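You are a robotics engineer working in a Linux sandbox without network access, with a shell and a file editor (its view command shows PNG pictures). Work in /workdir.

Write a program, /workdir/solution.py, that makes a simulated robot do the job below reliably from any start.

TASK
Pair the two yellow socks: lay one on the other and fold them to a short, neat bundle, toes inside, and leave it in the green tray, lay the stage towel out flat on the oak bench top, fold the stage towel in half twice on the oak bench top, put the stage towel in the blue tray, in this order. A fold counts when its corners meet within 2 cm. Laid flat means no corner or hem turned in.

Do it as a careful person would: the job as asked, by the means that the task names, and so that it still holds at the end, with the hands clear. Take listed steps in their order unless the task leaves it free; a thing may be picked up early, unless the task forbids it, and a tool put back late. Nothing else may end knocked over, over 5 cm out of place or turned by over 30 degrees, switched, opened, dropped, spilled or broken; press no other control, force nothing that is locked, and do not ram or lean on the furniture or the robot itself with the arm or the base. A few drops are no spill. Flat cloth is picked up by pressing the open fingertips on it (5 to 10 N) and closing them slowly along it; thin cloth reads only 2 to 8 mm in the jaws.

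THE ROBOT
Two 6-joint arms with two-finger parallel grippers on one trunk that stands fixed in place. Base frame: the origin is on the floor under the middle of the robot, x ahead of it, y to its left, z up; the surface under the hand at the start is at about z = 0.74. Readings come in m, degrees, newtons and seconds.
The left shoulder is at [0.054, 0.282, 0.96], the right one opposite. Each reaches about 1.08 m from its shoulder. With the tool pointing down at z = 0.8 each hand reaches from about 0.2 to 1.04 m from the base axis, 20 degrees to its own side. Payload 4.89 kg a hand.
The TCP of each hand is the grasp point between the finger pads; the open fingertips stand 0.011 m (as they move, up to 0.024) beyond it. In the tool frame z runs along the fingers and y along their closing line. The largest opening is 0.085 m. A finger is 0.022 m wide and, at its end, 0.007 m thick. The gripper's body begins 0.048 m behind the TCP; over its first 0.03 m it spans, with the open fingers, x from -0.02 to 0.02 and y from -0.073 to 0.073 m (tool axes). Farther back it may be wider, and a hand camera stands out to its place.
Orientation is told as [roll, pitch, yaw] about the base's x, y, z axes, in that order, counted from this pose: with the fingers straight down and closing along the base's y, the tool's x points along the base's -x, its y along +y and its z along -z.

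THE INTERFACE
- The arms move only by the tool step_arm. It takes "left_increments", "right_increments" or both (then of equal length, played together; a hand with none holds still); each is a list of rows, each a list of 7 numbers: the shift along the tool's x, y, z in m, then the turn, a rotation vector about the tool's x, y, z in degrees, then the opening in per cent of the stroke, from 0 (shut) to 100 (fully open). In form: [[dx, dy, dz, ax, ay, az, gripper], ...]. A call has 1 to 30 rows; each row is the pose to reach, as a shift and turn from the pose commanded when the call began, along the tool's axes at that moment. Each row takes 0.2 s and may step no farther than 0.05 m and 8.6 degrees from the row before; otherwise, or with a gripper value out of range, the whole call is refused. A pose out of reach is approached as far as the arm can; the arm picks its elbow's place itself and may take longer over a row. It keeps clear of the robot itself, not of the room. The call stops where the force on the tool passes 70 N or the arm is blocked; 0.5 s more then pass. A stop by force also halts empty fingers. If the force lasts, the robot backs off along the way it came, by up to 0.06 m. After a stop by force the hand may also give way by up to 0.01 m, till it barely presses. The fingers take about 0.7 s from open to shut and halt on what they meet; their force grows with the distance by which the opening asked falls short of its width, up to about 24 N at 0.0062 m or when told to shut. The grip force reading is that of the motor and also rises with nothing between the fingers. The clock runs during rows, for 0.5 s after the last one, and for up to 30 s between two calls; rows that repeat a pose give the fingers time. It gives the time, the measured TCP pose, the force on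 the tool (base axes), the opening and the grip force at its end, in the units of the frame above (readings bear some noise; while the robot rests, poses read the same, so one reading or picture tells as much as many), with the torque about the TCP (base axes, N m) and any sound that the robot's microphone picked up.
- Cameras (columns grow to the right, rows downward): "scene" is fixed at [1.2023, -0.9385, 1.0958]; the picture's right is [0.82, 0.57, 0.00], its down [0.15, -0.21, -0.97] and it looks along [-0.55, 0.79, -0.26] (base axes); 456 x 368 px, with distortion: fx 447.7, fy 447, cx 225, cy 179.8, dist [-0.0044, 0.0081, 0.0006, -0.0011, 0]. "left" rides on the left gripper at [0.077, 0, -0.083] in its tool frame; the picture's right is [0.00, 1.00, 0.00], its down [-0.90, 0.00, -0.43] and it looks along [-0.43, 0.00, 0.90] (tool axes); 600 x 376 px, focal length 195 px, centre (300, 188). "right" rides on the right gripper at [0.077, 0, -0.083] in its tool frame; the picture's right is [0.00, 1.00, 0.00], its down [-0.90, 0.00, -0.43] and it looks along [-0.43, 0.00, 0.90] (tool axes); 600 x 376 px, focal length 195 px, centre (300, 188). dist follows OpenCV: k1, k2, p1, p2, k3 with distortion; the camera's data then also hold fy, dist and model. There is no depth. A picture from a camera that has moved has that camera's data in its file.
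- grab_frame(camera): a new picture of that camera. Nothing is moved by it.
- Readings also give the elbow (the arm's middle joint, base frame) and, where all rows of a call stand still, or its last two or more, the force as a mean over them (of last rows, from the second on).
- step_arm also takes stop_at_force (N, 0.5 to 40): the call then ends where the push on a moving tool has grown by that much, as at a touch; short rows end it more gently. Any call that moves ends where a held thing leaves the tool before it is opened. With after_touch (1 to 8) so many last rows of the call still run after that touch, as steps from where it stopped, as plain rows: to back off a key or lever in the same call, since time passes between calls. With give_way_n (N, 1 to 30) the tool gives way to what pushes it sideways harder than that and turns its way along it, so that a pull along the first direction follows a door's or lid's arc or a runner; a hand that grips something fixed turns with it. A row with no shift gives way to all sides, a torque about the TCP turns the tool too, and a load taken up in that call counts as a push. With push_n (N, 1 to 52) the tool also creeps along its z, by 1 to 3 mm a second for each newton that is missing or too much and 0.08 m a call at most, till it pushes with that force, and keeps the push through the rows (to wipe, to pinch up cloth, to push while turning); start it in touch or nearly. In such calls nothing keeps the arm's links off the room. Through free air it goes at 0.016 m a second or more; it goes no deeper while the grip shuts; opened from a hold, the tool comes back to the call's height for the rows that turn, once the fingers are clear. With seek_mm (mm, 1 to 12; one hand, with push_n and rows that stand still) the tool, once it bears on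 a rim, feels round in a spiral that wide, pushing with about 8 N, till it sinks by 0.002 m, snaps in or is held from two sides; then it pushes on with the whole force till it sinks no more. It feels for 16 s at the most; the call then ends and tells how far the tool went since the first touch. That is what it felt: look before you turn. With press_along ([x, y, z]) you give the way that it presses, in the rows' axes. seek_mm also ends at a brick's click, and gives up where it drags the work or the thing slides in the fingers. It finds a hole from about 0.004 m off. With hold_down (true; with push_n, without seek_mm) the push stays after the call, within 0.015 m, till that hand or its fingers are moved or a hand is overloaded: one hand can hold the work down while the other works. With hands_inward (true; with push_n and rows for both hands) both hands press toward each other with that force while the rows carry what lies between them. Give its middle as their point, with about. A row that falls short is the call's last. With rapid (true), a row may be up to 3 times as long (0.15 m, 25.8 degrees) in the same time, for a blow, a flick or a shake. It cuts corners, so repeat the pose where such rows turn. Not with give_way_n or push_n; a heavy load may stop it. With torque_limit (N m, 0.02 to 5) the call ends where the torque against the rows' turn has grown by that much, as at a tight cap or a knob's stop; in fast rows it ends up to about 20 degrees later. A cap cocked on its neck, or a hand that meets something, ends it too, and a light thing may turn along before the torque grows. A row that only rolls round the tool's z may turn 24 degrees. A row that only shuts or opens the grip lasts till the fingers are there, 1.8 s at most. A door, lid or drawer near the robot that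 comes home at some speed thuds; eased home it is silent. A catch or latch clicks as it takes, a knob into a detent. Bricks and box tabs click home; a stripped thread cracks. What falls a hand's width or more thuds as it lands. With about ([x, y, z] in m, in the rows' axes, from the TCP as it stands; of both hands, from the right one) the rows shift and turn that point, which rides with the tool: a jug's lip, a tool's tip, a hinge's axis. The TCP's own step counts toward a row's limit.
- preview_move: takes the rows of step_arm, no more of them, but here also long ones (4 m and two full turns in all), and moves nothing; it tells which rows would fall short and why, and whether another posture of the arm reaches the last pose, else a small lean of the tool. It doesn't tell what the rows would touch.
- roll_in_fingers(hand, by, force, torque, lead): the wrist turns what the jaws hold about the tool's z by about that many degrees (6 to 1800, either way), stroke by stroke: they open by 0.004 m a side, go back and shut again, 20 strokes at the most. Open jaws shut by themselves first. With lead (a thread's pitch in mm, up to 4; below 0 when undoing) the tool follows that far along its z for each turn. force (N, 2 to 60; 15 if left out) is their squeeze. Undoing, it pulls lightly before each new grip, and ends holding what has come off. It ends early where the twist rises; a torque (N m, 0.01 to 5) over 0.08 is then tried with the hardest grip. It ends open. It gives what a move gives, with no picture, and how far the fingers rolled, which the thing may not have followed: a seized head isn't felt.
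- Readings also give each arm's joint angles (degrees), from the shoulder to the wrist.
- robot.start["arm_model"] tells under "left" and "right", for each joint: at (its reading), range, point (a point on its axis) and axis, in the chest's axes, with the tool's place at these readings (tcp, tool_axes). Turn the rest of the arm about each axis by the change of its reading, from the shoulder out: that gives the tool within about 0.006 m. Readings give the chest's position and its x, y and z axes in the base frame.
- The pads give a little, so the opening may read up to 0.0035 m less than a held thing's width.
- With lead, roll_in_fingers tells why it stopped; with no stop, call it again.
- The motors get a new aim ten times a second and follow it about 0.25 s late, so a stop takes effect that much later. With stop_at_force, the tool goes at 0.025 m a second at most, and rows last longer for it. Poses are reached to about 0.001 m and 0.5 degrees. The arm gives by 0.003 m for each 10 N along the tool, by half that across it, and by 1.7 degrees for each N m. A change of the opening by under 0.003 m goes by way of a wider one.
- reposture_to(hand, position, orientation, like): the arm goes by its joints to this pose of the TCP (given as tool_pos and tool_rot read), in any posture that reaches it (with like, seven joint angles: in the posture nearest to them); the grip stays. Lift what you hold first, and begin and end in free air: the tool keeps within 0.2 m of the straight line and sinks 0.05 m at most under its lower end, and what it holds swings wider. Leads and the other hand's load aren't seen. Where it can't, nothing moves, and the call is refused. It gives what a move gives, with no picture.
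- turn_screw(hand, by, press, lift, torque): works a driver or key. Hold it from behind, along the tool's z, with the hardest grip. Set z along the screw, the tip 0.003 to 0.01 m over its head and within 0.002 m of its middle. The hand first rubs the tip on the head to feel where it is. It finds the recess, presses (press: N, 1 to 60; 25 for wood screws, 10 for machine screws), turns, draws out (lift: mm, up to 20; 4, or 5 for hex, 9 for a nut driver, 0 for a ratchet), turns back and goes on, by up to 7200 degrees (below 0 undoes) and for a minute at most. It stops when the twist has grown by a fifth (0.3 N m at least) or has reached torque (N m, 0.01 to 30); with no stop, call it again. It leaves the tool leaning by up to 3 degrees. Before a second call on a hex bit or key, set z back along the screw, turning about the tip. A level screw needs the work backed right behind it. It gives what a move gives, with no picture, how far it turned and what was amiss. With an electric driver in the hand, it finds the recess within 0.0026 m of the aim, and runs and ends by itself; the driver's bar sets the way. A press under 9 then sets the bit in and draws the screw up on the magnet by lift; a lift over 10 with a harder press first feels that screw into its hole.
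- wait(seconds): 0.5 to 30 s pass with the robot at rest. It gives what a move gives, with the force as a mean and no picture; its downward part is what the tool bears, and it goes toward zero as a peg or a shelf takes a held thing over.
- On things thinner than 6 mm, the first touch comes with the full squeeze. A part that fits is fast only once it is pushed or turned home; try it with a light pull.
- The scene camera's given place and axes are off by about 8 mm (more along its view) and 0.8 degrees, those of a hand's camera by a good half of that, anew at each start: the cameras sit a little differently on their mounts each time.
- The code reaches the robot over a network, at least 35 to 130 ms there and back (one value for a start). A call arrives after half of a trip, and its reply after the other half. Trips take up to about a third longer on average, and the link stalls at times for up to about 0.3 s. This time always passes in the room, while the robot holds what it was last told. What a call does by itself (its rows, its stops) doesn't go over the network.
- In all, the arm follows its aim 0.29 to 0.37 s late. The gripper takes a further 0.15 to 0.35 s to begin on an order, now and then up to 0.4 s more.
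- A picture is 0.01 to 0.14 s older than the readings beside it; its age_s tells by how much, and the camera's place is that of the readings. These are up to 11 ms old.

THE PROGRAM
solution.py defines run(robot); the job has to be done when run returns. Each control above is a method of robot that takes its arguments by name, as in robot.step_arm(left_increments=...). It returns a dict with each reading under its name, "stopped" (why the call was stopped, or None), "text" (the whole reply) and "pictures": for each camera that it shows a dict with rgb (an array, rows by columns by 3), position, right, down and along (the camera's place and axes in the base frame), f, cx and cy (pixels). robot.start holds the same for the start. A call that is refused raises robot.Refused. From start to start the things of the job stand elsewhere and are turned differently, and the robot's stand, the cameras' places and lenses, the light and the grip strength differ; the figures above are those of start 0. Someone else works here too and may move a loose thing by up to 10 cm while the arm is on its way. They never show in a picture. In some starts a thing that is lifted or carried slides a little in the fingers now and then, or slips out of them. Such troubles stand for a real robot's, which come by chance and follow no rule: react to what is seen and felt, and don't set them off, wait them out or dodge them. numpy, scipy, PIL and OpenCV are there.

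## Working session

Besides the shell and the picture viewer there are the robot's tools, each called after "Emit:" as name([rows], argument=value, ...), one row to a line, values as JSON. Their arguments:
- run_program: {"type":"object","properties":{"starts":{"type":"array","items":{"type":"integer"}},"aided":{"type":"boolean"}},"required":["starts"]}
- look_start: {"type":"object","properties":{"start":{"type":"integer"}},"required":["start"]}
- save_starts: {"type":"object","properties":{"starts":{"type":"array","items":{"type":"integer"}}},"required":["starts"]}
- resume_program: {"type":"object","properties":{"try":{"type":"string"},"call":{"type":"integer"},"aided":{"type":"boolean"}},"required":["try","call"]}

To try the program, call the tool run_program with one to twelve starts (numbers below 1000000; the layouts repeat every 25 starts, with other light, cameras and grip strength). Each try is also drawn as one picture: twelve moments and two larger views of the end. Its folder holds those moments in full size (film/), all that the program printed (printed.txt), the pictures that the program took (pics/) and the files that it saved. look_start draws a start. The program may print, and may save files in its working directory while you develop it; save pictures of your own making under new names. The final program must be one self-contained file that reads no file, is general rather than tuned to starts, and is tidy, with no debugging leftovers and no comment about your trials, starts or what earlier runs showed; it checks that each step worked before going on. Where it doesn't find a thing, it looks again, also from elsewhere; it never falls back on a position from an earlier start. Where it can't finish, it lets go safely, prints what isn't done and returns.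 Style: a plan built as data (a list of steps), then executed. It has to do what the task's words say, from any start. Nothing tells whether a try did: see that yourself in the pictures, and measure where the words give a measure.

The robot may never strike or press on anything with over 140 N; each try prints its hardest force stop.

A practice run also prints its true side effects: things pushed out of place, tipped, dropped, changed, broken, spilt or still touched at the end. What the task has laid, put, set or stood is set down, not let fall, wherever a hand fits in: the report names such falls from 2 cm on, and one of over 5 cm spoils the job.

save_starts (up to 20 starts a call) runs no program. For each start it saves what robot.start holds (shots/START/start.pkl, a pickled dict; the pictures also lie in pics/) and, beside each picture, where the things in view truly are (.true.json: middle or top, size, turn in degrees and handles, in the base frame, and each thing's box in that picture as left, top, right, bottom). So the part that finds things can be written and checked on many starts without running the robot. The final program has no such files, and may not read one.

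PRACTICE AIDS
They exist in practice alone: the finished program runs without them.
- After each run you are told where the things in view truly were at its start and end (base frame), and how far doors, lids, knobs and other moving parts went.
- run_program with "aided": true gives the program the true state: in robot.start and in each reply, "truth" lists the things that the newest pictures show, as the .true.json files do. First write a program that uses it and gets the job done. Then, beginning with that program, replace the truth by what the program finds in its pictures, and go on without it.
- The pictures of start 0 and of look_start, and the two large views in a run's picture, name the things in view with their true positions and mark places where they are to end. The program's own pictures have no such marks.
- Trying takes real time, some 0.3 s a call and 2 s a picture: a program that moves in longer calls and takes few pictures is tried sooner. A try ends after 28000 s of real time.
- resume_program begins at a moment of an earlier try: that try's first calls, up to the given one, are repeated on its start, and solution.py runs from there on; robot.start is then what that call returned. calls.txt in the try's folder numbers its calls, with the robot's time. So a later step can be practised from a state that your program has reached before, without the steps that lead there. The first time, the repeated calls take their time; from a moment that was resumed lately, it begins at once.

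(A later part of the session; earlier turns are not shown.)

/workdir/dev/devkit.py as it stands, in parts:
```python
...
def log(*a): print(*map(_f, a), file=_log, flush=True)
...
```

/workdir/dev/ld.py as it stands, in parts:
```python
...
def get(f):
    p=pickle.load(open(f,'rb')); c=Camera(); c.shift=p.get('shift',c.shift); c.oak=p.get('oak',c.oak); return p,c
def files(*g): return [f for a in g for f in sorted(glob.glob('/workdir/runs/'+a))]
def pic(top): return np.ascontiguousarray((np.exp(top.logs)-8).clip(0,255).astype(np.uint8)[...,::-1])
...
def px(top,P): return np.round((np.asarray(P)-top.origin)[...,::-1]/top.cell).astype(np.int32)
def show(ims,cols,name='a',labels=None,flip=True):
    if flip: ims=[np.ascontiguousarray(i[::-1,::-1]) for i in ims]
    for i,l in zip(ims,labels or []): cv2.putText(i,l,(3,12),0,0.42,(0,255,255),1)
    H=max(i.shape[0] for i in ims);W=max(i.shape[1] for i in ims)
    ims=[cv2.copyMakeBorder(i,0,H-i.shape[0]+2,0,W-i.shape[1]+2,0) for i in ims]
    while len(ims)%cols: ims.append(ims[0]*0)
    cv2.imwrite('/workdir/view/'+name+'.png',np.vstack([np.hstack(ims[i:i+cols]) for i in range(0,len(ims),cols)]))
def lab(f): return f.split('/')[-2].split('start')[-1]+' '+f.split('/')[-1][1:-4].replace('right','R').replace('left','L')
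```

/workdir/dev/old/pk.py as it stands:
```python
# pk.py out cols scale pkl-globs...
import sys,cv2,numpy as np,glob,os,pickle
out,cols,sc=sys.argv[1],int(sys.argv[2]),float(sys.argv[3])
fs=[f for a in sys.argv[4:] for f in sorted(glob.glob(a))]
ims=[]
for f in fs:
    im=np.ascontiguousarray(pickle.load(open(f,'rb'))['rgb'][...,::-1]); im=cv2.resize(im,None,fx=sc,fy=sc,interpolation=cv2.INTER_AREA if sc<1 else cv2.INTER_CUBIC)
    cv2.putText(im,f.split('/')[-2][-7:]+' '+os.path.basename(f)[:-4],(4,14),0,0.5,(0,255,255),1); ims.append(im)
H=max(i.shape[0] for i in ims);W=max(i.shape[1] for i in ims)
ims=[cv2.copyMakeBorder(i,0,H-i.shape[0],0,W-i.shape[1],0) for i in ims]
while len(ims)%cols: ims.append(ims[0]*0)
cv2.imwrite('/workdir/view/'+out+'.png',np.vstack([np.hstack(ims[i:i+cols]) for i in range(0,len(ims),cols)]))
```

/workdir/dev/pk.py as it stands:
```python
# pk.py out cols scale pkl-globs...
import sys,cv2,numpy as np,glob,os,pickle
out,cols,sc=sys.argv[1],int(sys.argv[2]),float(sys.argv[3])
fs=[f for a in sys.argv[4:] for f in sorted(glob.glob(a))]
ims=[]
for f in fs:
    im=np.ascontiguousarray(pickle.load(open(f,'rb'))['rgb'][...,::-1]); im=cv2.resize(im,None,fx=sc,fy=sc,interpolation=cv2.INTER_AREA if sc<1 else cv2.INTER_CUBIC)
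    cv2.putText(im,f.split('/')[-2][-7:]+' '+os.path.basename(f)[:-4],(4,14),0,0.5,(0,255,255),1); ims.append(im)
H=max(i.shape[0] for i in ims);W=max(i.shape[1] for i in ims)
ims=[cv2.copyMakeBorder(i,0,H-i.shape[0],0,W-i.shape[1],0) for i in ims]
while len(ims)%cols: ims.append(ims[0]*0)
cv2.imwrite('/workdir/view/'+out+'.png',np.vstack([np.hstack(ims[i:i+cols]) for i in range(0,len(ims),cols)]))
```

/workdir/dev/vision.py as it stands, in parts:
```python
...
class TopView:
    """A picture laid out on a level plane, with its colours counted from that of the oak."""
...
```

View /workdir/runs/019_start4/film.png

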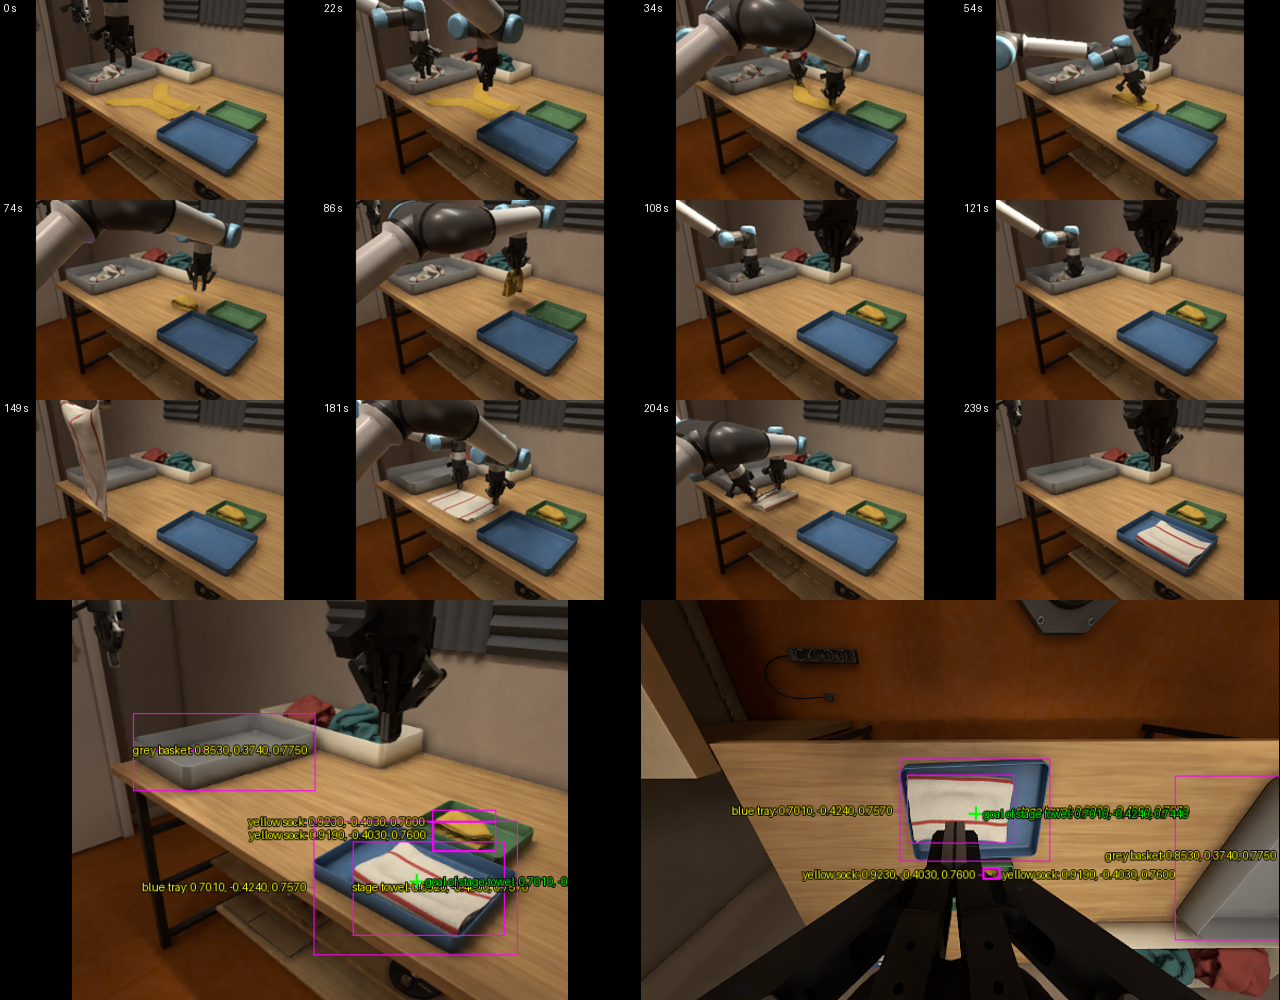

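```bash
cd /workdir; cat > dev/lg.sh <<'E'
#!/bin/sh
# lg.sh dir [from-pattern] : condensed log
awk -v p="${2:-==}" '$0~p{f=1} f' /workdir/runs/$1/log.txt | grep -v '^look' | awk '/TRUE/{k=$0; if(k==a||k==b) next; b=a; a=k} {print}' | sed -e 's/ e\[[^]]*\]//g' -e 's/\([[ -]\)0\./\1./g' | cut -c1-260
E
chmod +x dev/lg.sh; dev/lg.sh 019_start58 '== spread'; for s in 32 0; do dev/lg.sh 019_start$s '== spread' | grep -v '^\['; done
```

```text
== spread_towel
[118.3 +4] n11   l: [.813, .409, 1.06] s180 l[.0, .0] F[.3, .6, .6] gap .0 r: [.55, -.373, 1.05] s180 l[.0, .0] F[-.6, .4, .0] gap .3
   TRUE  [.808, .453, .767] [[.643, .361, .754], [.916, .346, .748], [.937, .487, .784], [.729, .52, .75]] top .827 sides [.273, .143, .211, .181]
find heap [.804, .409] .42 area .049 cut .0
corners [[[.64, .361], .877, 1, 66.0], [[.914, .349], .826, -1, 114.0], [[.96, .503], .563, 1, -120.0], [[.942, .467], .503, -1, 66.0]]
grips [[.014, [-5.481, -2.44], [.028, .04, 6]], None]
[124.7 +10] n9   l: [.777, .375, .75] s180 l[.0, .0] F[.7, .1, -.8] gap .0 r: [.55, -.373, 1.05] s180 l[.0, .0] F[-.3, -.3, -.2] gap .3
[126.9 +6] n7 {'push_n': 4.0}  l: [.794, .399, .75] s180 l[.0, .0] F[-1.1, -.7, 4.3] gap .0
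[129.6 +4] n9   l: [.813, .409, 1.06] s180 l[.0, .0] F[-1.5, -.6, -.4] gap .0 r: [.55, -.373, 1.05] s180 l[.0, .0] F[-.8, .3, -.2] gap .3
   TRUE  [.81, .455, .767] [[.649, .363, .754], [.922, .346, .748], [.937, .489, .783], [.729, .522, .75]] top .827 sides [.274, .144, .211, .178]
find heap [.804, .409] .42 area .048 cut .0
corners [[[.92, .349], .847, -1, 114.0], [[.648, .361], .843, 1, 78.0], [[.962, .501], .522, 1, -126.0], [[.94, .467], .455, -1, 60.0]]
grips [[.013, [-5.481, -2.44], [.028, .04, 6]], None]
[136.6 +11] n9   l: [.782, .375, .75] s180 l[.0, .0] F[-.9, .0, -.2] gap .0 r: [.55, -.373, 1.05] s180 l[.0, .0] F[.0, .8, -.6] gap .3
[138.9 +7] n7 {'push_n': 4.0}  l: [.791, .399, .75] s180 l[.0, .0] F[-1.2, -1.4, 3.8] gap .0
[141.5 +5] n9   l: [.813, .409, 1.06] s180 l[.0, .0] F[.0, .8, .0] gap .0 r: [.55, -.373, 1.05] s180 l[.0, .0] F[.5, .7, -.4] gap .3
   TRUE  [.811, .456, .768] [[.656, .364, .753], [.923, .346, .748], [.937, .49, .784], [.729, .522, .75]] top .827 sides [.268, .145, .21, .174]
find heap [.804, .409] .42 area .046 cut .0
corners [[[.92, .349], .891, -1, 114.0], [[.654, .361], .83, 1, 84.0], [[.96, .505], .522, 1, -120.0], [[.942, .469], .485, -1, 66.0]]
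grips [[.013, [-5.481, -2.44], [.028, .04, 6]], None]
[148.7 +11] n9   l: [.784, .375, .75] s180 l[.0, .0] F[.2, .1, .2] gap .0 r: [.55, -.373, 1.05] s180 l[.0, .0] F[-.2, -.2, .0] gap .3
[150.9 +6] n7 {'push_n': 4.0}  l: [.787, .4, .75] s180 l[.0, .0] F[.0, -1.4, 4.0] gap .0
[153.5 +4] n9   l: [.813, .409, 1.06] s180 l[.0, .0] F[-.8, .4, -.3] gap .0 r: [.55, -.373, 1.05] s180 l[.0, .0] F[.5, -.2, -.7] gap .3
   TRUE  [.811, .458, .768] [[.663, .364, .753], [.922, .345, .748], [.938, .491, .783], [.729, .523, .748]] top .827 sides [.26, .147, .211, .172]
find heap [.804, .409] .42 area .045 cut .0
corners [[[.662, .361], .9, 1, 90.0], [[.918, .347], .817, -1, 108.0], [[.96, .503], .547, 1, -126.0], [[.938, .469], .472, -1, 60.0]]
grips [[.019, [-5.706, -1.854], [.028, .04, 6]], None]
[160.5 +11] n9   l: [.787, .374, .75] s180 l[.0, .0] F[-.4, -.4, 1.6] gap .0 r: [.55, -.373, 1.05] s180 l[.0, .0] F[-.6, .1, -.1] gap .3
[162.7 +6] n7 {'push_n': 4.0}  l: [.785, .399, .75] s180 l[.0, .0] F[-.1, -1.0, 4.0] gap .0
TROUBLE no room to take the towel
[166.2 +8] n7   l: [.785, .399, .86] s180 l[.0, .0] F[-.1, -.4, .8] gap 29.6 r: [.55, -.373, 1.05] s180 l[.0, .0] F[-.2, .7, -.8] gap 30.2
VERDICT lay the towel out flat None
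[168.2 +2] n6   l: [.813, .409, 1.06] s180 l[.0, .0] F[.2, -.2, .3] gap .1 r: [.55, -.373, 1.05] s180 l[.0, .0] F[-.4, .5, -.1] gap .1
   TRUE  [.811, .462, .768] [[.684, .362, .754], [.918, .342, .748], [.938, .491, .783], [.73, .53, .748]] top .827 sides [.235, .15, .212, .174]
find heap [.804, .409] .42 area .043 cut .0
corners [[[.916, .345], .827, -1, 102.0], [[.684, .359], .824, 1, 108.0], [[.946, .471], .56, -1, 72.0], [[.96, .509], .513, 1, -114.0]]
grips [[.021, [-5.869, -1.247], [.028, .04, 6]], None]
[174.5 +11] n9   l: [.795, .372, .75] s180 l[.0, .0] F[.3, .1, -.1] gap .1 r: [.55, -.373, 1.05] s180 l[.0, .0] F[-.6, -.4, .9] gap .1
[176.7 +5] n7 {'push_n': 4.0}  l: [.793, .397, .75] s180 l[.0, .0] F[.3, -.8, 4.3] gap .1
[179.3 +4] n9   l: [.813, .409, 1.06] s180 l[.0, .0] F[.0, .2, -.5] gap .1 r: [.55, -.373, 1.05] s180 l[.0, .0] F[.1, -.1, .1] gap .1
   TRUE  [.811, .463, .768] [[.687, .362, .755], [.912, .339, .748], [.94, .498, .772], [.73, .531, .748]] top .826 sides [.226, .161, .213, .174]
find heap [.804, .409] .42 area .043 cut .0
corners [[[.686, .361], .828, 1, 108.0], [[.908, .341], .822, -1, 96.0], [[.944, .471], .687, -1, 84.0], [[.956, .511], .466, 1, -114.0]]
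grips [[.026, [-5.967, -.627], [.028, .04, 6]], None]
[185.7 +10] n9   l: [.793, .371, .75] s180 l[.0, .0] F[-.4, .3, .5] gap .1 r: [.55, -.373, 1.05] s180 l[.0, .0] F[.0, -1.3, -.2] gap .1
[188.0 +6] n7 {'push_n': 4.0}  l: [.791, .4, .75] s180 l[.0, .0] F[1.3, -1.0, 3.2] gap .1
[190.6 +4] n9   l: [.813, .409, 1.06] s180 l[.0, .0] F[-.2, .8, .0] gap .1 r: [.55, -.373, 1.05] s180 l[.0, .0] F[.6, -.6, .3] gap .1
   TRUE  [.811, .465, .768] [[.688, .363, .755], [.907, .337, .748], [.94, .498, .772], [.724, .53, .765]] top .826 sides [.221, .164, .218, .171]
find heap [.804, .409] .42 area .043 cut .0
corners [[[.686, .361], .893, 1, 108.0], [[.904, .335], .807, -1, 90.0], [[.942, .469], .7, -1, 78.0], [[.956, .507], .494, 1, -120.0]]
grips [[.018, [-5.869, 1.247], [.028, .04, 6]], None]
[197.2 +12] n9   l: [.813, .435, .75] s180 l[.0, .0] F[-1.7, -.6, 10.9] gap .1 r: [.55, -.373, 1.05] s180 l[.0, .0] F[-.1, 1.0, .4] gap .1
[199.4 +8] n7 {'push_n': 4.0}  l: [.812, .46, .75] s180 l[.0, .0] F[-.4, -.9, 3.3] gap .1
[202.0 +6] n9   l: [.813, .409, 1.06] s180 l[.0, .0] F[-.5, .4, .1] gap .1 r: [.55, -.373, 1.05] s180 l[.0, .0] F[-.1, 1.0, .1] gap .1
   TRUE  [.812, .482, .765] [[.697, .37, .756], [.904, .346, .747], [.941, .502, .768], [.716, .55, .758]] top .822 sides [.208, .16, .23, .181]
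find heap [.804, .409] .42 area .046 cut .0
corners [[[.696, .367], .84, 1, 114.0], [[.9, .347], .824, -1, 90.0], [[.946, .471], .739, -1, 84.0], [[.96, .517], .628, 1, -120.0]]
grips [[.016, [-5.967, .627], [.028, .04, 6]], None]
[208.6 +12] n9   l: [.818, .439, .75] s180 l[.0, .0] F[.7, .0, 2.6] gap .1 r: [.55, -.373, 1.05] s180 l[.0, .0] F[1.0, .1, -.4] gap .1
[210.8 +8] n7 {'push_n': 4.0}  l: [.814, .464, .75] s180 l[.0, .0] F[.6, -1.4, 3.9] gap .1
TROUBLE no room to take the towel
[215.1 +11] n7   l: [.814, .464, .86] s180 l[.0, .0] F[.6, .5, -.3] gap 29.8 r: [.55, -.373, 1.05] s180 l[.0, .0] F[.4, .2, .5] gap 30.1
VERDICT lay the towel out flat None
[217.1 +2] n6   l: [.813, .409, 1.06] s180 l[.0, .0] F[-.7, -.3, .0] gap .2 r: [.55, -.373, 1.05] s180 l[.0, .0] F[.0, .6, .0] gap .0
   TRUE  [.809, .499, .764] [[.692, .383, .755], [.903, .361, .747], [.931, .52, .781], [.714, .574, .752]] top .818 sides [.212, .161, .224, .192]
find heap [.804, .409] .42 area .049 cut .0
corners [[[.902, .363], .851, -1, 96.0], [[.694, .379], .81, 1, 120.0], [[.946, .473], .803, -1, 84.0], [[.962, .527], .483, 1, -120.0]]
grips [[.016, [-5.967, .627], [.028, .04, 6]], None]
[223.6 +11] n9   l: [.816, .446, .75] s180 l[.0, .0] F[-.2, -.6, 1.5] gap .2 r: [.55, -.373, 1.05] s180 l[.0, .0] F[.2, -.7, -.1] gap .0
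[225.8 +7] n7 {'push_n': 4.0}  l: [.811, .47, .75] s180 l[.0, .0] F[.7, -1.5, 4.6] gap .2
[228.4 +5] n9   l: [.813, .409, 1.06] s180 l[.0, .0] F[.4, -.3, .0] gap .2 r: [.55, -.373, 1.05] s180 l[.0, .0] F[-.6, .7, -.3] gap .0
   TRUE  [.808, .506, .763] [[.688, .388, .755], [.902, .367, .747], [.93, .525, .781], [.714, .579, .75]] top .818 sides [.215, .16, .223, .193]
find heap [.804, .409] .42 area .049 cut .0
corners [[[.9, .367], .866, -1, 90.0], [[.69, .383], .825, 1, 120.0], [[.944, .479], .758, -1, 84.0], [[.96, .533], .502, 1, -120.0]]
grips [[.018, [-5.967, .627], [.028, .04, 6]], None]
[235.8 +12] n9   l: [.813, .451, .75] s180 l[.0, .0] F[.2, -.3, 1.2] gap .2 r: [.55, -.373, 1.05] s180 l[.0, .0] F[-.3, .5, .8] gap .0
[238.1 +7] n7 {'push_n': 4.0}  l: [.808, .475, .75] s180 l[.0, .0] F[-.7, -1.5, 2.3] gap .2
[240.7 +5] n9   l: [.813, .409, 1.06] s180 l[.0, .0] F[-.3, .1, .7] gap .2 r: [.55, -.373, 1.05] s180 l[.0, .0] F[-.5, .6, -.1] gap .0
   TRUE  [.807, .51, .764] [[.686, .394, .756], [.897, .372, .747], [.929, .527, .781], [.713, .582, .75]] top .818 sides [.212, .158, .223, .19]
find heap [.804, .409] .42 area .048 cut .0
corners [[[.896, .373], .897, -1, 84.0], [[.686, .391], .87, 1, 120.0], [[.946, .481], .76, -1, 84.0]]
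grips [[.016, [-5.967, .627], [.028, .04, 6]], None]
[247.4 +13] n9   l: [.812, .456, .75] s180 l[.0, .0] F[.1, .4, .4] gap .2 r: [.55, -.373, 1.05] s180 l[.0, .0] F[.3, .1, .6] gap .0
[249.6 +7] n7 {'push_n': 4.0}  l: [.807, .48, .75] s180 l[.0, .0] F[.5, -.2, 2.8] gap .2
[252.3 +5] n9   l: [.813, .409, 1.06] s180 l[.0, .0] F[.1, .1, -.3] gap .2 r: [.55, -.373, 1.05] s180 l[.0, .0] F[-.7, -.1, .0] gap .0
   TRUE  [.804, .514, .764] [[.678, .398, .756], [.896, .376, .747], [.927, .531, .782], [.712, .587, .75]] top .818 sides [.219, .158, .222, .192]
find heap [.804, .409] .42 area .05 cut .0
corners [[[.676, .395], .862, 1, 114.0], [[.896, .377], .832, -1, 84.0], [[.944, .485], .778, -1, 84.0]]
grips [[.041, [-5.967, .627], [.028, .04, 6]], None]
[259.1 +11] n9   l: [.783, .406, .75] s180 l[.0, .0] F[-.3, -.1, .0] gap .2 r: [.55, -.373, 1.05] s180 l[.0, .0] F[.1, -.7, .0] gap .0
[261.4 +4] n7 {'push_n': 4.0}  l: [.779, .431, .75] s180 l[.0, .0] F[.0, -.6, 5.4] gap .2
TROUBLE no room to take the towel
[264.9 +7] n7   l: [.779, .431, .86] s180 l[.0, .0] F[.7, .1, -.5] gap 30.2 r: [.55, -.373, 1.05] s180 l[.0, .0] F[-.4, -.6, .1] gap 30.3
VERDICT lay the towel out flat None
[267.1 +2] n7   l: [.55, .467, 1.05] s180 l[.0, .0] F[-.2, .4, .4] gap .1 r: [.55, -.373, 1.05] s180 l[.0, .0] F[.1, -.6, .1] gap .2
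== spread_towel
   TRUE  [.809, .252, .767] [[.639, .162, .754], [.918, .145, .747], [.928, .297, .772], [.729, .32, .75]] top .827 sides [.28, .152, .2, .182]
find heap [.812, .172] .42 area .051 cut .0
corners [[[.916, .145], .905, -1, 114.0], [[.636, .159], .859, 1, 66.0], [[.958, .299], .505, 1, -126.0], [[.936, .265], .504, -1, 60.0]]
grips [[.037, [-5.481, -2.44], [.028, .04, 6]], None]
   TRUE  [.814, .252, .767] [[.659, .149, .754], [.937, .152, .747], [.937, .287, .783], [.729, .319, .751]] top .827 sides [.278, .135, .21, .184]
find heap [.812, .172] .42 area .051 cut .0
corners [[[.934, .151], .877, -1, 120.0], [[.656, .145], .833, 1, 78.0], [[.96, .301], .528, 1, -126.0], [[.938, .267], .498, -1, 66.0]]
grips [[.037, [-4.573, -4.079], [.028, .04, 6]], [.006, [1.271, -8.449], [.028, .037, 3]]]
confirm .027 .012
   TRUE  [.783, -.172, .743] [[.572, -.321, .743], [1.002, -.318, .751], [1.001, -.025, .75], [.57, -.024, .744]] top .751 sides [.43, .293, .431, .297]
find towel [.79, -.169] .44 area .128 cut .0
sheet [[.572, -.324], [1.008, -.321], [1.002, -.024], [.57, -.025]] sides [.436, .297, .432, .299] size [.443, .298] blunt .013 area .128
VERDICT lay the towel out flat good
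== halve_towel
sheet [[.572, -.324], [1.008, -.321], [1.002, -.024], [.57, -.025]] sides [.436, .297, .432, .299] size [.443, .298] blunt .013 area .128
corner left [.572, -.02] off [.002, .005]
corner right [.573, -.323] off [.001, .002]
   TRUE  [.655, -.18, .793] [[.563, -.316, .915], [.819, -.335, .751], [.842, -.04, .747], [.575, -.027, .924]] top .941 sides [.257, .296, .267, .289]
corner left [.841, -.039] off [.015, -.015]
corner right [.824, -.333] off [-.002, -.01]
tabs {'left': .01, 'right': .027}
   TRUE held [.731, -.181, .747] [[.625, -.326, .761], [.825, -.331, .748], [.845, -.043, .742], [.631, -.028, .743]] top .767 sides [.2, .289, .215, .298]
   TRUE released [.737, -.18, .746] [[.627, -.324, .743], [.848, -.318, .746], [.854, -.039, .753], [.636, -.026, .744]] top .761 sides [.221, .279, .218, .298]
   TRUE  [.737, -.18, .746] [[.627, -.324, .743], [.848, -.318, .746], [.854, -.039, .753], [.636, -.026, .744]] top .761 sides [.221, .279, .218, .298]
find towel [.724, -.176] .34 area .066 cut .0
sheet [[.622, -.333], [.85, -.321], [.854, -.037], [.632, -.025]] sides [.228, .283, .222, .308] size [.228, .307] blunt .017 area .066
VERDICT fold the towel in half good
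== quarter_towel
sheet [[.622, -.333], [.85, -.321], [.854, -.037], [.632, -.025]] sides [.228, .283, .222, .308] size [.228, .307] blunt .017 area .066
corner left [.624, -.321] off [.003, .012]
corner right [.849, -.317] off [-.001, .004]
   TRUE  [.737, -.163, .779] [[.624, -.203, .751], [.834, -.217, .765], [.847, -.058, .753], [.629, -.058, .743]] top .872 sides [.21, .16, .218, .145]
corner left [.623, -.059] off [-.01, -.004]
corner right [.845, -.054] off [-.009, -.003]
tabs {'left': .03, 'right': .028}
   TRUE held [.736, -.12, .753] [[.626, -.18, .743], [.838, -.193, .747], [.847, -.058, .75], [.633, -.06, .748]] top .784 sides [.212, .135, .214, .12]
   TRUE released [.735, -.114, .752] [[.626, -.181, .743], [.839, -.191, .747], [.835, -.019, .743], [.628, -.047, .768]] top .778 sides [.213, .172, .209, .134]
   TRUE  [.735, -.114, .752] [[.626, -.181, .743], [.839, -.191, .747], [.835, -.019, .743], [.628, -.047, .768]] top .778 sides [.213, .172, .209, .134]
find towel [.736, -.131] .33 area .035 cut .0
sheet [[.622, -.183], [.839, -.189], [.824, -.02], [.609, -.046]] sides [.217, .169, .217, .138] size [.229, .169] blunt .02 area .035
VERDICT fold the towel in half again good
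== stow_towel
confirm .047 .008
   TRUE  [.663, -.287, .893] [[.672, -.38, .814], [.754, -.296, 1.004], [.621, -.233, .82], [.593, -.259, .823]] top 1.014 sides [.117, .147, .038, .145]
tray again [[.0, -.001], [.0, -.002]]
   TRUE  [.679, -.543, .758] [[.602, -.635, .755], [.782, -.647, .747], [.767, -.434, .747], [.614, -.453, .759]] top .787 sides [.18, .214, .154, .182]
find towel [.694, -.545] .28 area .039 cut .0
sheet [[.599, -.637], [.775, -.645], [.765, -.432], [.617, -.436]] sides [.177, .213, .147, .202] size [.198, .225] blunt .045 area .039
VERDICT put the towel in the blue tray bad
== spread_towel
   TRUE  [.809, .403, .768] [[.64, .314, .754], [.916, .29, .747], [.929, .445, .772], [.731, .472, .75]] top .826 sides [.277, .156, .2, .182]
find heap [.825, .353] .42 area .049 cut .0
corners [[[.916, .291], .914, -1, 114.0], [[.64, .309], .83, 1, 66.0]]
grips [[.014, [-5.481, -2.44], [.028, .04, 6]], None]
   TRUE  [.813, .405, .767] [[.653, .305, .753], [.934, .3, .747], [.929, .446, .771], [.731, .472, .749]] top .826 sides [.281, .146, .2, .184]
find heap [.825, .353] .42 area .049 cut .0
corners [[[.934, .301], .831, -1, 120.0], [[.654, .299], .816, 1, 78.0]]
grips [[.018, [-5.196, -3.0], [.028, .04, 6]], None]
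   TRUE  [.814, .406, .768] [[.665, .304, .753], [.936, .301, .747], [.929, .446, .771], [.693, .44, .749]] top .826 sides [.271, .145, .236, .139]
find heap [.825, .353] .42 area .047 cut .0
corners [[[.664, .299], .939, 1, 84.0], [[.936, .301], .9, -1, 120.0]]
grips [[.019, [-5.196, -3.0], [.028, .04, 6]], [.005, [6.661, 5.979], [.028, .04, 6]]]
confirm .068 .009
   TRUE  [.785, -.028, .743] [[.577, -.184, .743], [1.01, -.163, .749], [.996, .132, .747], [.566, .111, .743]] top .749 sides [.434, .295, .431, .295]
find towel [.79, -.019] .44 area .128 cut .0
sheet [[.581, -.187], [1.017, -.165], [1.0, .132], [.57, .106]] sides [.436, .298, .431, .293] size [.443, .301] blunt .013 area .128
VERDICT lay the towel out flat good
== halve_towel
sheet [[.581, -.187], [1.017, -.165], [1.0, .132], [.57, .106]] sides [.436, .298, .431, .293] size [.443, .301] blunt .013 area .128
corner left [.565, .113] off [-.005, .008]
corner right [.578, -.184] off [-.003, .003]
   TRUE  [.659, -.047, .789] [[.576, -.192, .927], [.836, -.195, .749], [.842, .101, .747], [.575, .101, .936]] top .945 sides [.26, .296, .267, .293]
corner left [.837, .101] off [.011, -.002]
   TRUE  [.658, -.047, .789] [[.576, -.192, .927], [.836, -.195, .749], [.842, .101, .747], [.575, .101, .936]] top .945 sides [.26, .296, .267, .293]
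corner right [.841, -.193] off [.015, -.002]
tabs {'left': .014, 'right': .01}
   TRUE held [.735, -.047, .746] [[.63, -.197, .757], [.836, -.196, .745], [.842, .1, .745], [.625, .101, .743]] top .767 sides [.206, .296, .217, .298]
   TRUE released [.738, -.048, .746] [[.641, -.199, .76], [.857, -.187, .751], [.84, .101, .745], [.624, .098, .743]] top .76 sides [.216, .289, .216, .297]
   TRUE  [.738, -.048, .746] [[.641, -.199, .76], [.857, -.187, .751], [.84, .101, .745], [.624, .098, .743]] top .76 sides [.216, .289, .216, .297]
find towel [.73, -.043] .34 area .065 cut .0
sheet [[.634, -.211], [.858, -.19], [.832, .098], [.619, .097]] sides [.225, .289, .212, .308] size [.225, .307] blunt .014 area .065
VERDICT fold the towel in half good
== quarter_towel
sheet [[.634, -.211], [.858, -.19], [.832, .098], [.619, .097]] sides [.225, .289, .212, .308] size [.225, .307] blunt .014 area .065
corner left [.643, -.196] off [.01, .015]
corner right [.857, -.189] off [-.001, .002]
   TRUE  [.736, -.037, .776] [[.626, -.095, .753], [.843, -.094, .766], [.837, .078, .744], [.619, .067, .743]] top .876 sides [.217, .172, .218, .162]
corner left [.617, .073] off [-.009, .003]
   TRUE  [.736, -.037, .776] [[.626, -.095, .753], [.843, -.093, .766], [.837, .078, .744], [.619, .067, .743]] top .876 sides [.217, .171, .218, .162]
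corner right [.83, .079] off [-.008, .001]
tabs {'left': .021, 'right': .024}
   TRUE held [.728, .011, .755] [[.625, -.06, .743], [.839, -.049, .755], [.838, .078, .743], [.619, .068, .744]] top .786 sides [.214, .127, .219, .128]
   TRUE released [.729, .021, .754] [[.625, -.055, .744], [.84, -.044, .753], [.825, .107, .75], [.614, .095, .758]] top .779 sides [.215, .152, .211, .15]
   TRUE  [.729, .021, .754] [[.625, -.055, .744], [.84, -.044, .753], [.825, .107, .75], [.614, .095, .758]] top .779 sides [.215, .152, .211, .15]
find towel [.726, .002] .33 area .034 cut .009
sheet [[.621, -.057], [.855, -.041], [.826, .106], [.61, .093]] sides [.234, .151, .216, .15] size [.232, .155] blunt .023 area .034
VERDICT fold the towel in half again good
== stow_towel
confirm .071 .01
   TRUE  [.695, -.178, .887] [[.691, -.271, .812], [.777, -.164, .998], [.647, -.109, .798], [.632, -.159, .852]] top 1.007 sides [.137, .141, .052, .127]
tray again [[.001, -.003], [.002, .0]]
   TRUE  [.691, -.432, .761] [[.637, -.532, .761], [.774, -.543, .747], [.777, -.328, .747], [.644, -.326, .777]] top .793 sides [.137, .215, .133, .206]
find towel [.706, -.439] .28 area .036 cut .0
sheet [[.63, -.544], [.769, -.544], [.775, -.331], [.643, -.313]] sides [.139, .213, .133, .231] size [.186, .228] blunt .048 area .036
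VERDICT put the towel in the blue tray bad
```

```bash
cd /workdir/dev; cat > cv.py <<'E'
# cv.py out cols half cell z globs : top views centred on the focus (or true cloth)
exec(open('/workdir/dev/ld.py').read())
out,cols,half,cell,z=sys.argv[1],int(sys.argv[2]),float(sys.argv[3]),float(sys.argv[4]),float(sys.argv[5])
ims=[];L=[]
for f in files(*sys.argv[6:]):
    p,c=get(f); q=[t for t in p['truth'] or [] if ('towel' if 'towel' in f else 'sock') in t['name']]
    ctr=np.array(q[0]['centre'][:2]) if q else p['focus'][0]
    t=TopView(p,c,[(ctr[0]-half,ctr[0]+half),(ctr[1]-half,ctr[1]+half)],z,cell); im=pic(t)
    im=np.clip(255*(im/np.percentile(im,99.5))**1.7,0,255).astype(np.uint8)
    for x in np.arange(.5,1.2,.05):
        for y in np.arange(-.8,.7,.05): cv2.drawMarker(im,tuple(map(int,px(t,(x,y)))),(255,60,0),0,3)
    ims.append(im); L.append(lab(f)+' %.2f %.2f'%tuple(ctr))
show(ims,cols,out,L)
E
ls ../runs/019_start32 ../runs/019_start0 | grep towel | tr '\n' ' '
python3 cv.py a 3 .17 .0008 .752 019_start4/v024* 019_start4/v029* 019_start4/v032* 019_start32/v023* 019_start32/v028* 019_start32/v031* 019_start0/v024* 019_start0/v029* 019_start0/v032*
```

```text
v016_left_spread_towel.pkl v017_left_spread_towel.pkl v018_left_spread_towel.pkl v019_right_spread_towel.pkl v020_right_spread_towel.pkl v021_left_halve_towel.pkl v022_right_halve_towel.pkl v023_left_halve_towel.pkl v024_right_halve_towel.pkl v025_right_halve_towel.pkl v026_left_quarter_towel.pkl v027_right_quarter_towel.pkl v028_left_quarter_towel.pkl v029_right_quarter_towel.pkl v030_left_quarter_towel.pkl v031_right_stow_towel.pkl v032_right_stow_towel.pkl v033_right_stow_towel.pkl v016_left_spread_towel.pkl v017_left_spread_towel.pkl v018_right_spread_towel.pkl v019_right_spread_towel.pkl v020_left_halve_towel.pkl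 v021_right_halve_towel.pkl v022_left_halve_towel.pkl v023_right_halve_towel.pkl v024_right_halve_towel.pkl v025_left_quarter_towel.pkl v026_right_quarter_towel.pkl v027_left_quarter_towel.pkl v028_right_quarter_towel.pkl v029_right_quarter_towel.pkl v030_right_stow_towel.pkl v031_right_stow_towel.pkl v032_right_stow_towel.pkl 
```

View /workdir/view/a.png

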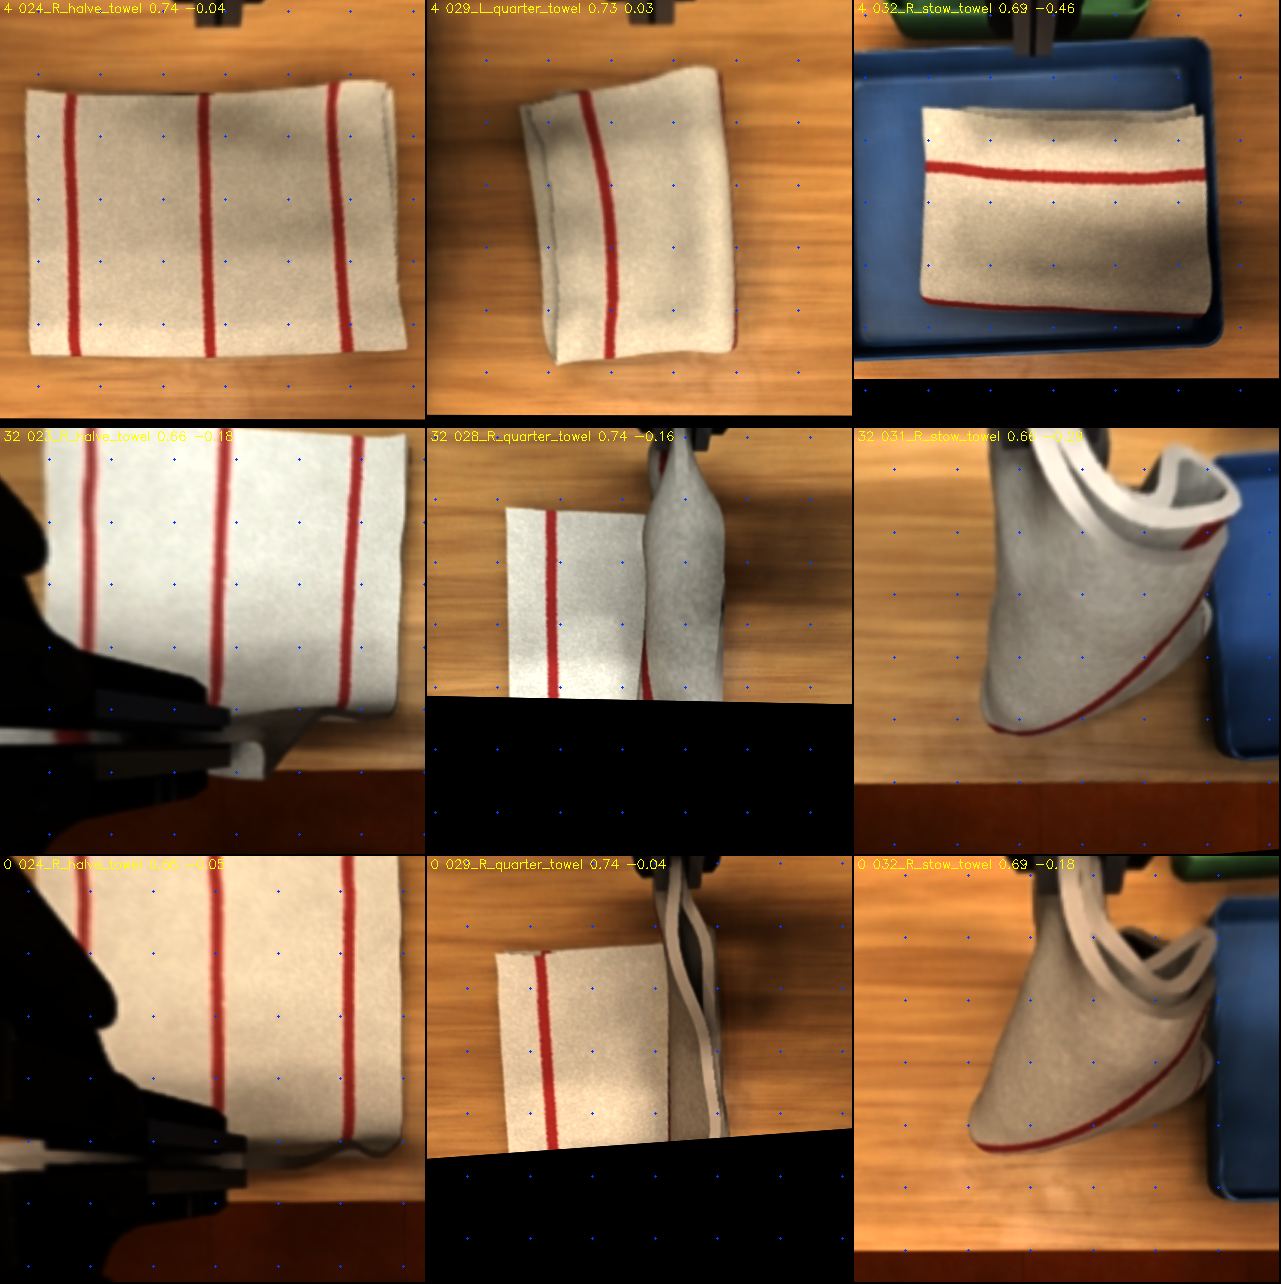

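```bash
cd /workdir/dev; cat >> ld.py <<'E'
_files=files
def files(*g):
    out=[]
    for a in g:
        if ':' in a:
            d,tags=a.split(':')
            for r in sorted(glob.glob('/workdir/runs/'+d)):
                for t in tags.split(','):
                    k=-1
                    if '@' in t: t,k=t.split('@'); k=int(k)
                    out+=sorted(glob.glob(r+'/v*'+t+'*.pkl'))[k:][:1]
        else: out+=_files(a)
    return out
E
python3 cv.py a 3 .16 .0008 .752 019_start32:halve,quarter,stow_towel 019_start0:halve,quarter,stow_towel
python3 cv.py b 4 .15 .001 .755 '019_start*:fold_toes,fold_heels,stow_bundle@-2,stow_bundle'
```

```text
(no output)
```

View /workdir/view/a.png

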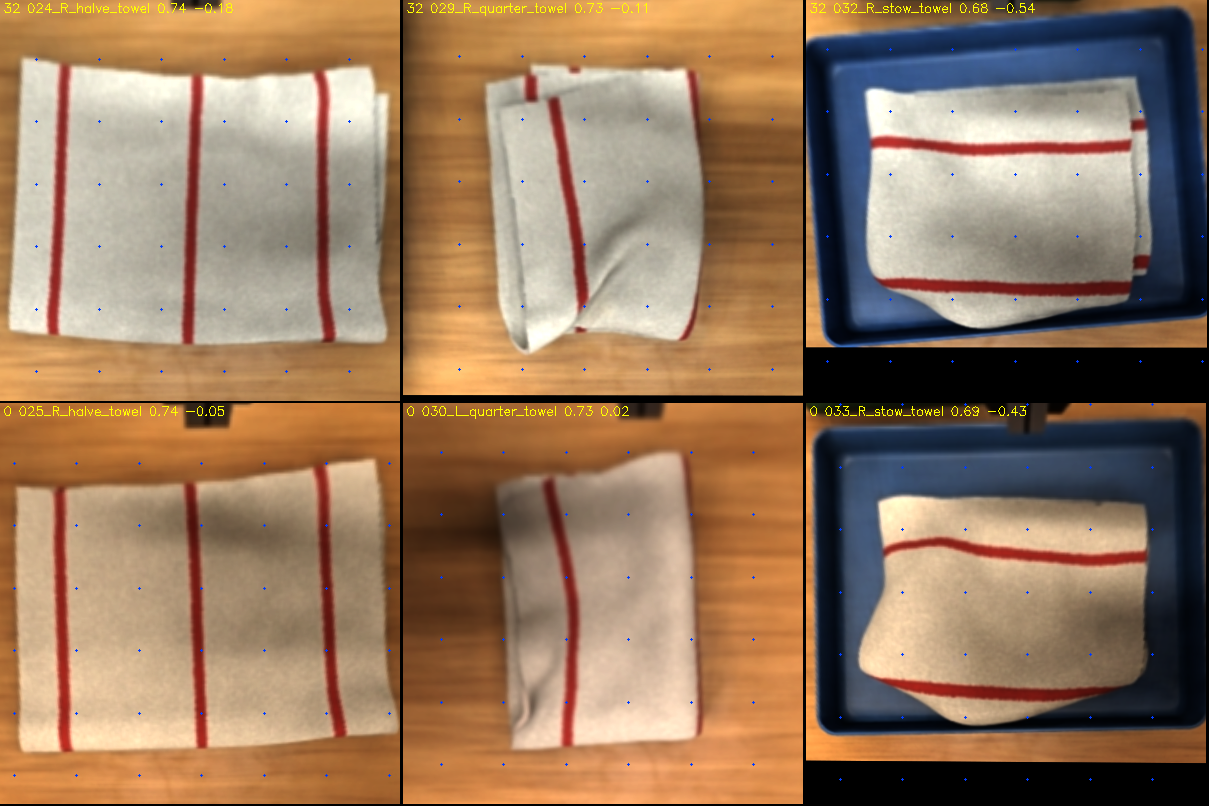

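View /workdir/view/b.png

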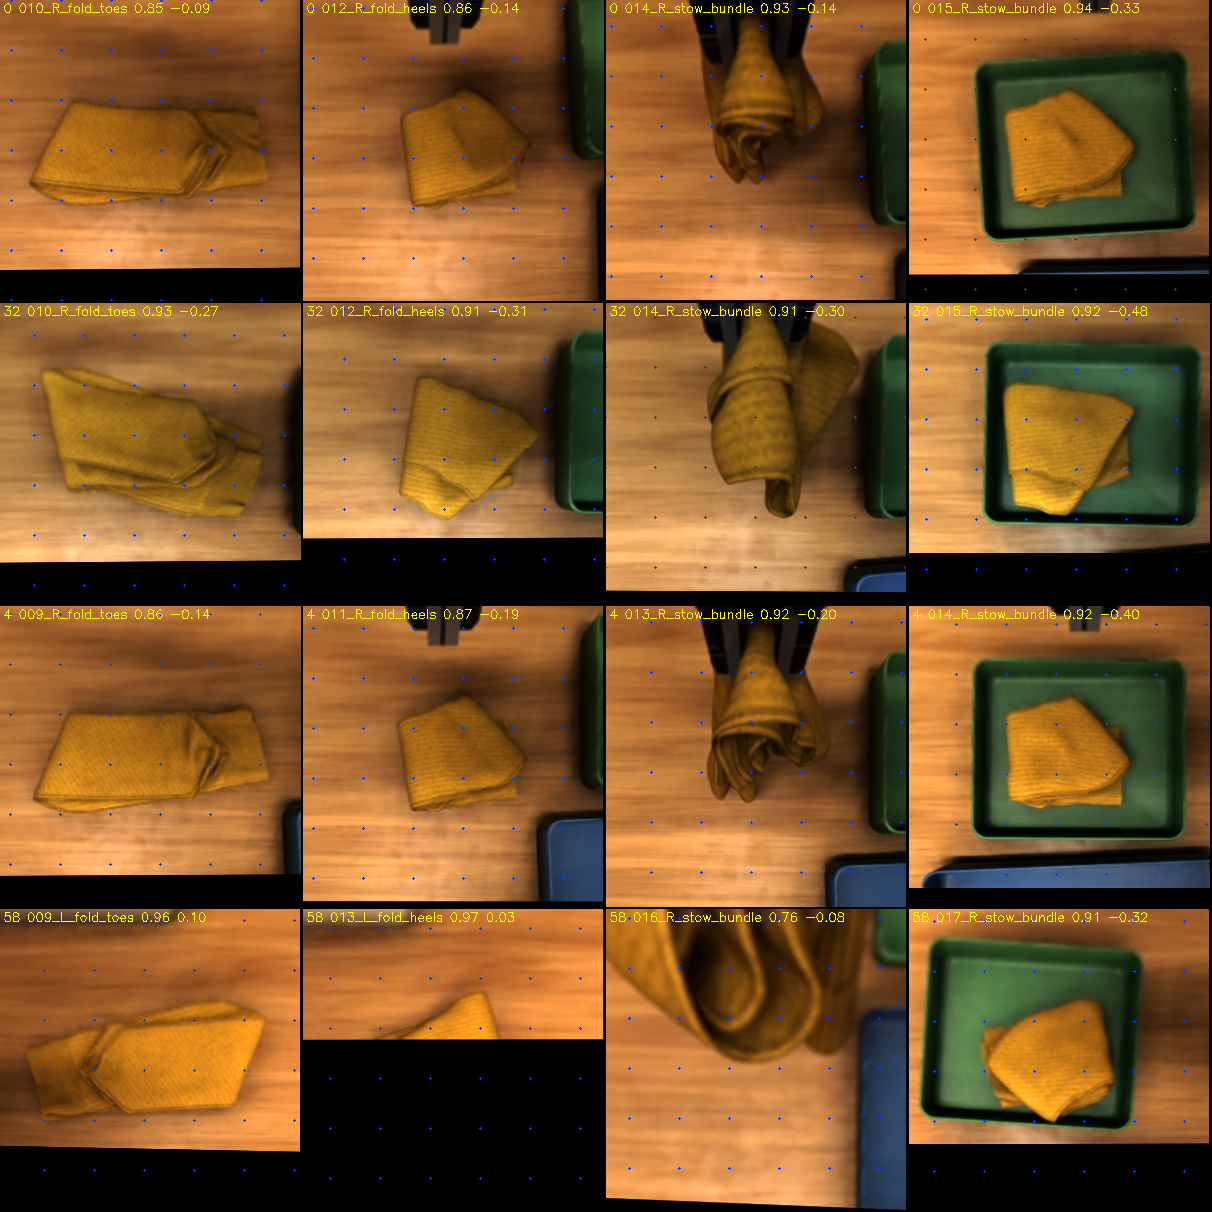

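```bash
cd /workdir/dev; cat lay.py; ls ../shots | tr '\n' ' '; ls ../shots/1; sed -n 1,200p e9.py | grep -n "variant\|v ==\|v in\|V\[" | head -30
```

```text
import json,glob
exec(open('/workdir/dev/ld.py').read()); exec(open('/workdir/dev/prim.py').read())
def things(t, name): return [x for x in t if x["name"] == name]
exec(open('/workdir/dev/ex.py').read())
LAY=[]
for n in range(25):
    t={}
    for f in glob.glob(f'/workdir/shots/{n}/pics/*.true.json'):
        j=json.load(open(f)); j=j if isinstance(j,list) else j.get('things',j)
        for q in j: t[q['name']+str(np.round(q.get('centre',q.get('top')),2))]=q
    t=list(t.values())
    if not all(things(t,k) for k in ('grey basket','blue tray inside','green tray inside','stage towel')): print(n,'lacks',[q['name'] for q in t]); continue
    LAY.append(dict(n=n,t=t,basket=true_box(t,'grey basket',.07,0),blue=true_box(t,'blue tray inside',.035,.004),green=true_box(t,'green tray inside',.035,.004),towel=np.array(things(t,'stage towel')[0]['corners'])))
def true_sock(q):
    C=np.array(q['corners'])[:,:2]; c=np.array(q['centre'][:2]); best=None
    model=np.array([[0,-.041],[0,.041],[.334,.16],[.275,.172]])
    import itertools
    for m in (1,-1):
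        for t in range(0,360,2):
            s=Sock((0,0),t,m); s=Sock(c-s.point((.175,.043)),t,m); O=s.point(model)
            e=np.linalg.norm(O[:,None]-C[None],axis=2).min(1); e=e[:2].sum()*2+e[2:].sum()
            if best is None or e<best[0]: best=(e,s)
    return best[1],best[0]
0 1 10 11 12 13 14 15 16 17 18 19 2 20 21 22 23 24 3 4 5 6 7 8 9 pics
start.pkl
```

```bash
cd /workdir/dev; python3 pk.py a 2 1 ../runs/019_start58/v018* ../runs/019_start32/v02[23]* ../runs/019_start0/v02[89]* ../runs/019_start4/v022*
```

```text
(no output)
```

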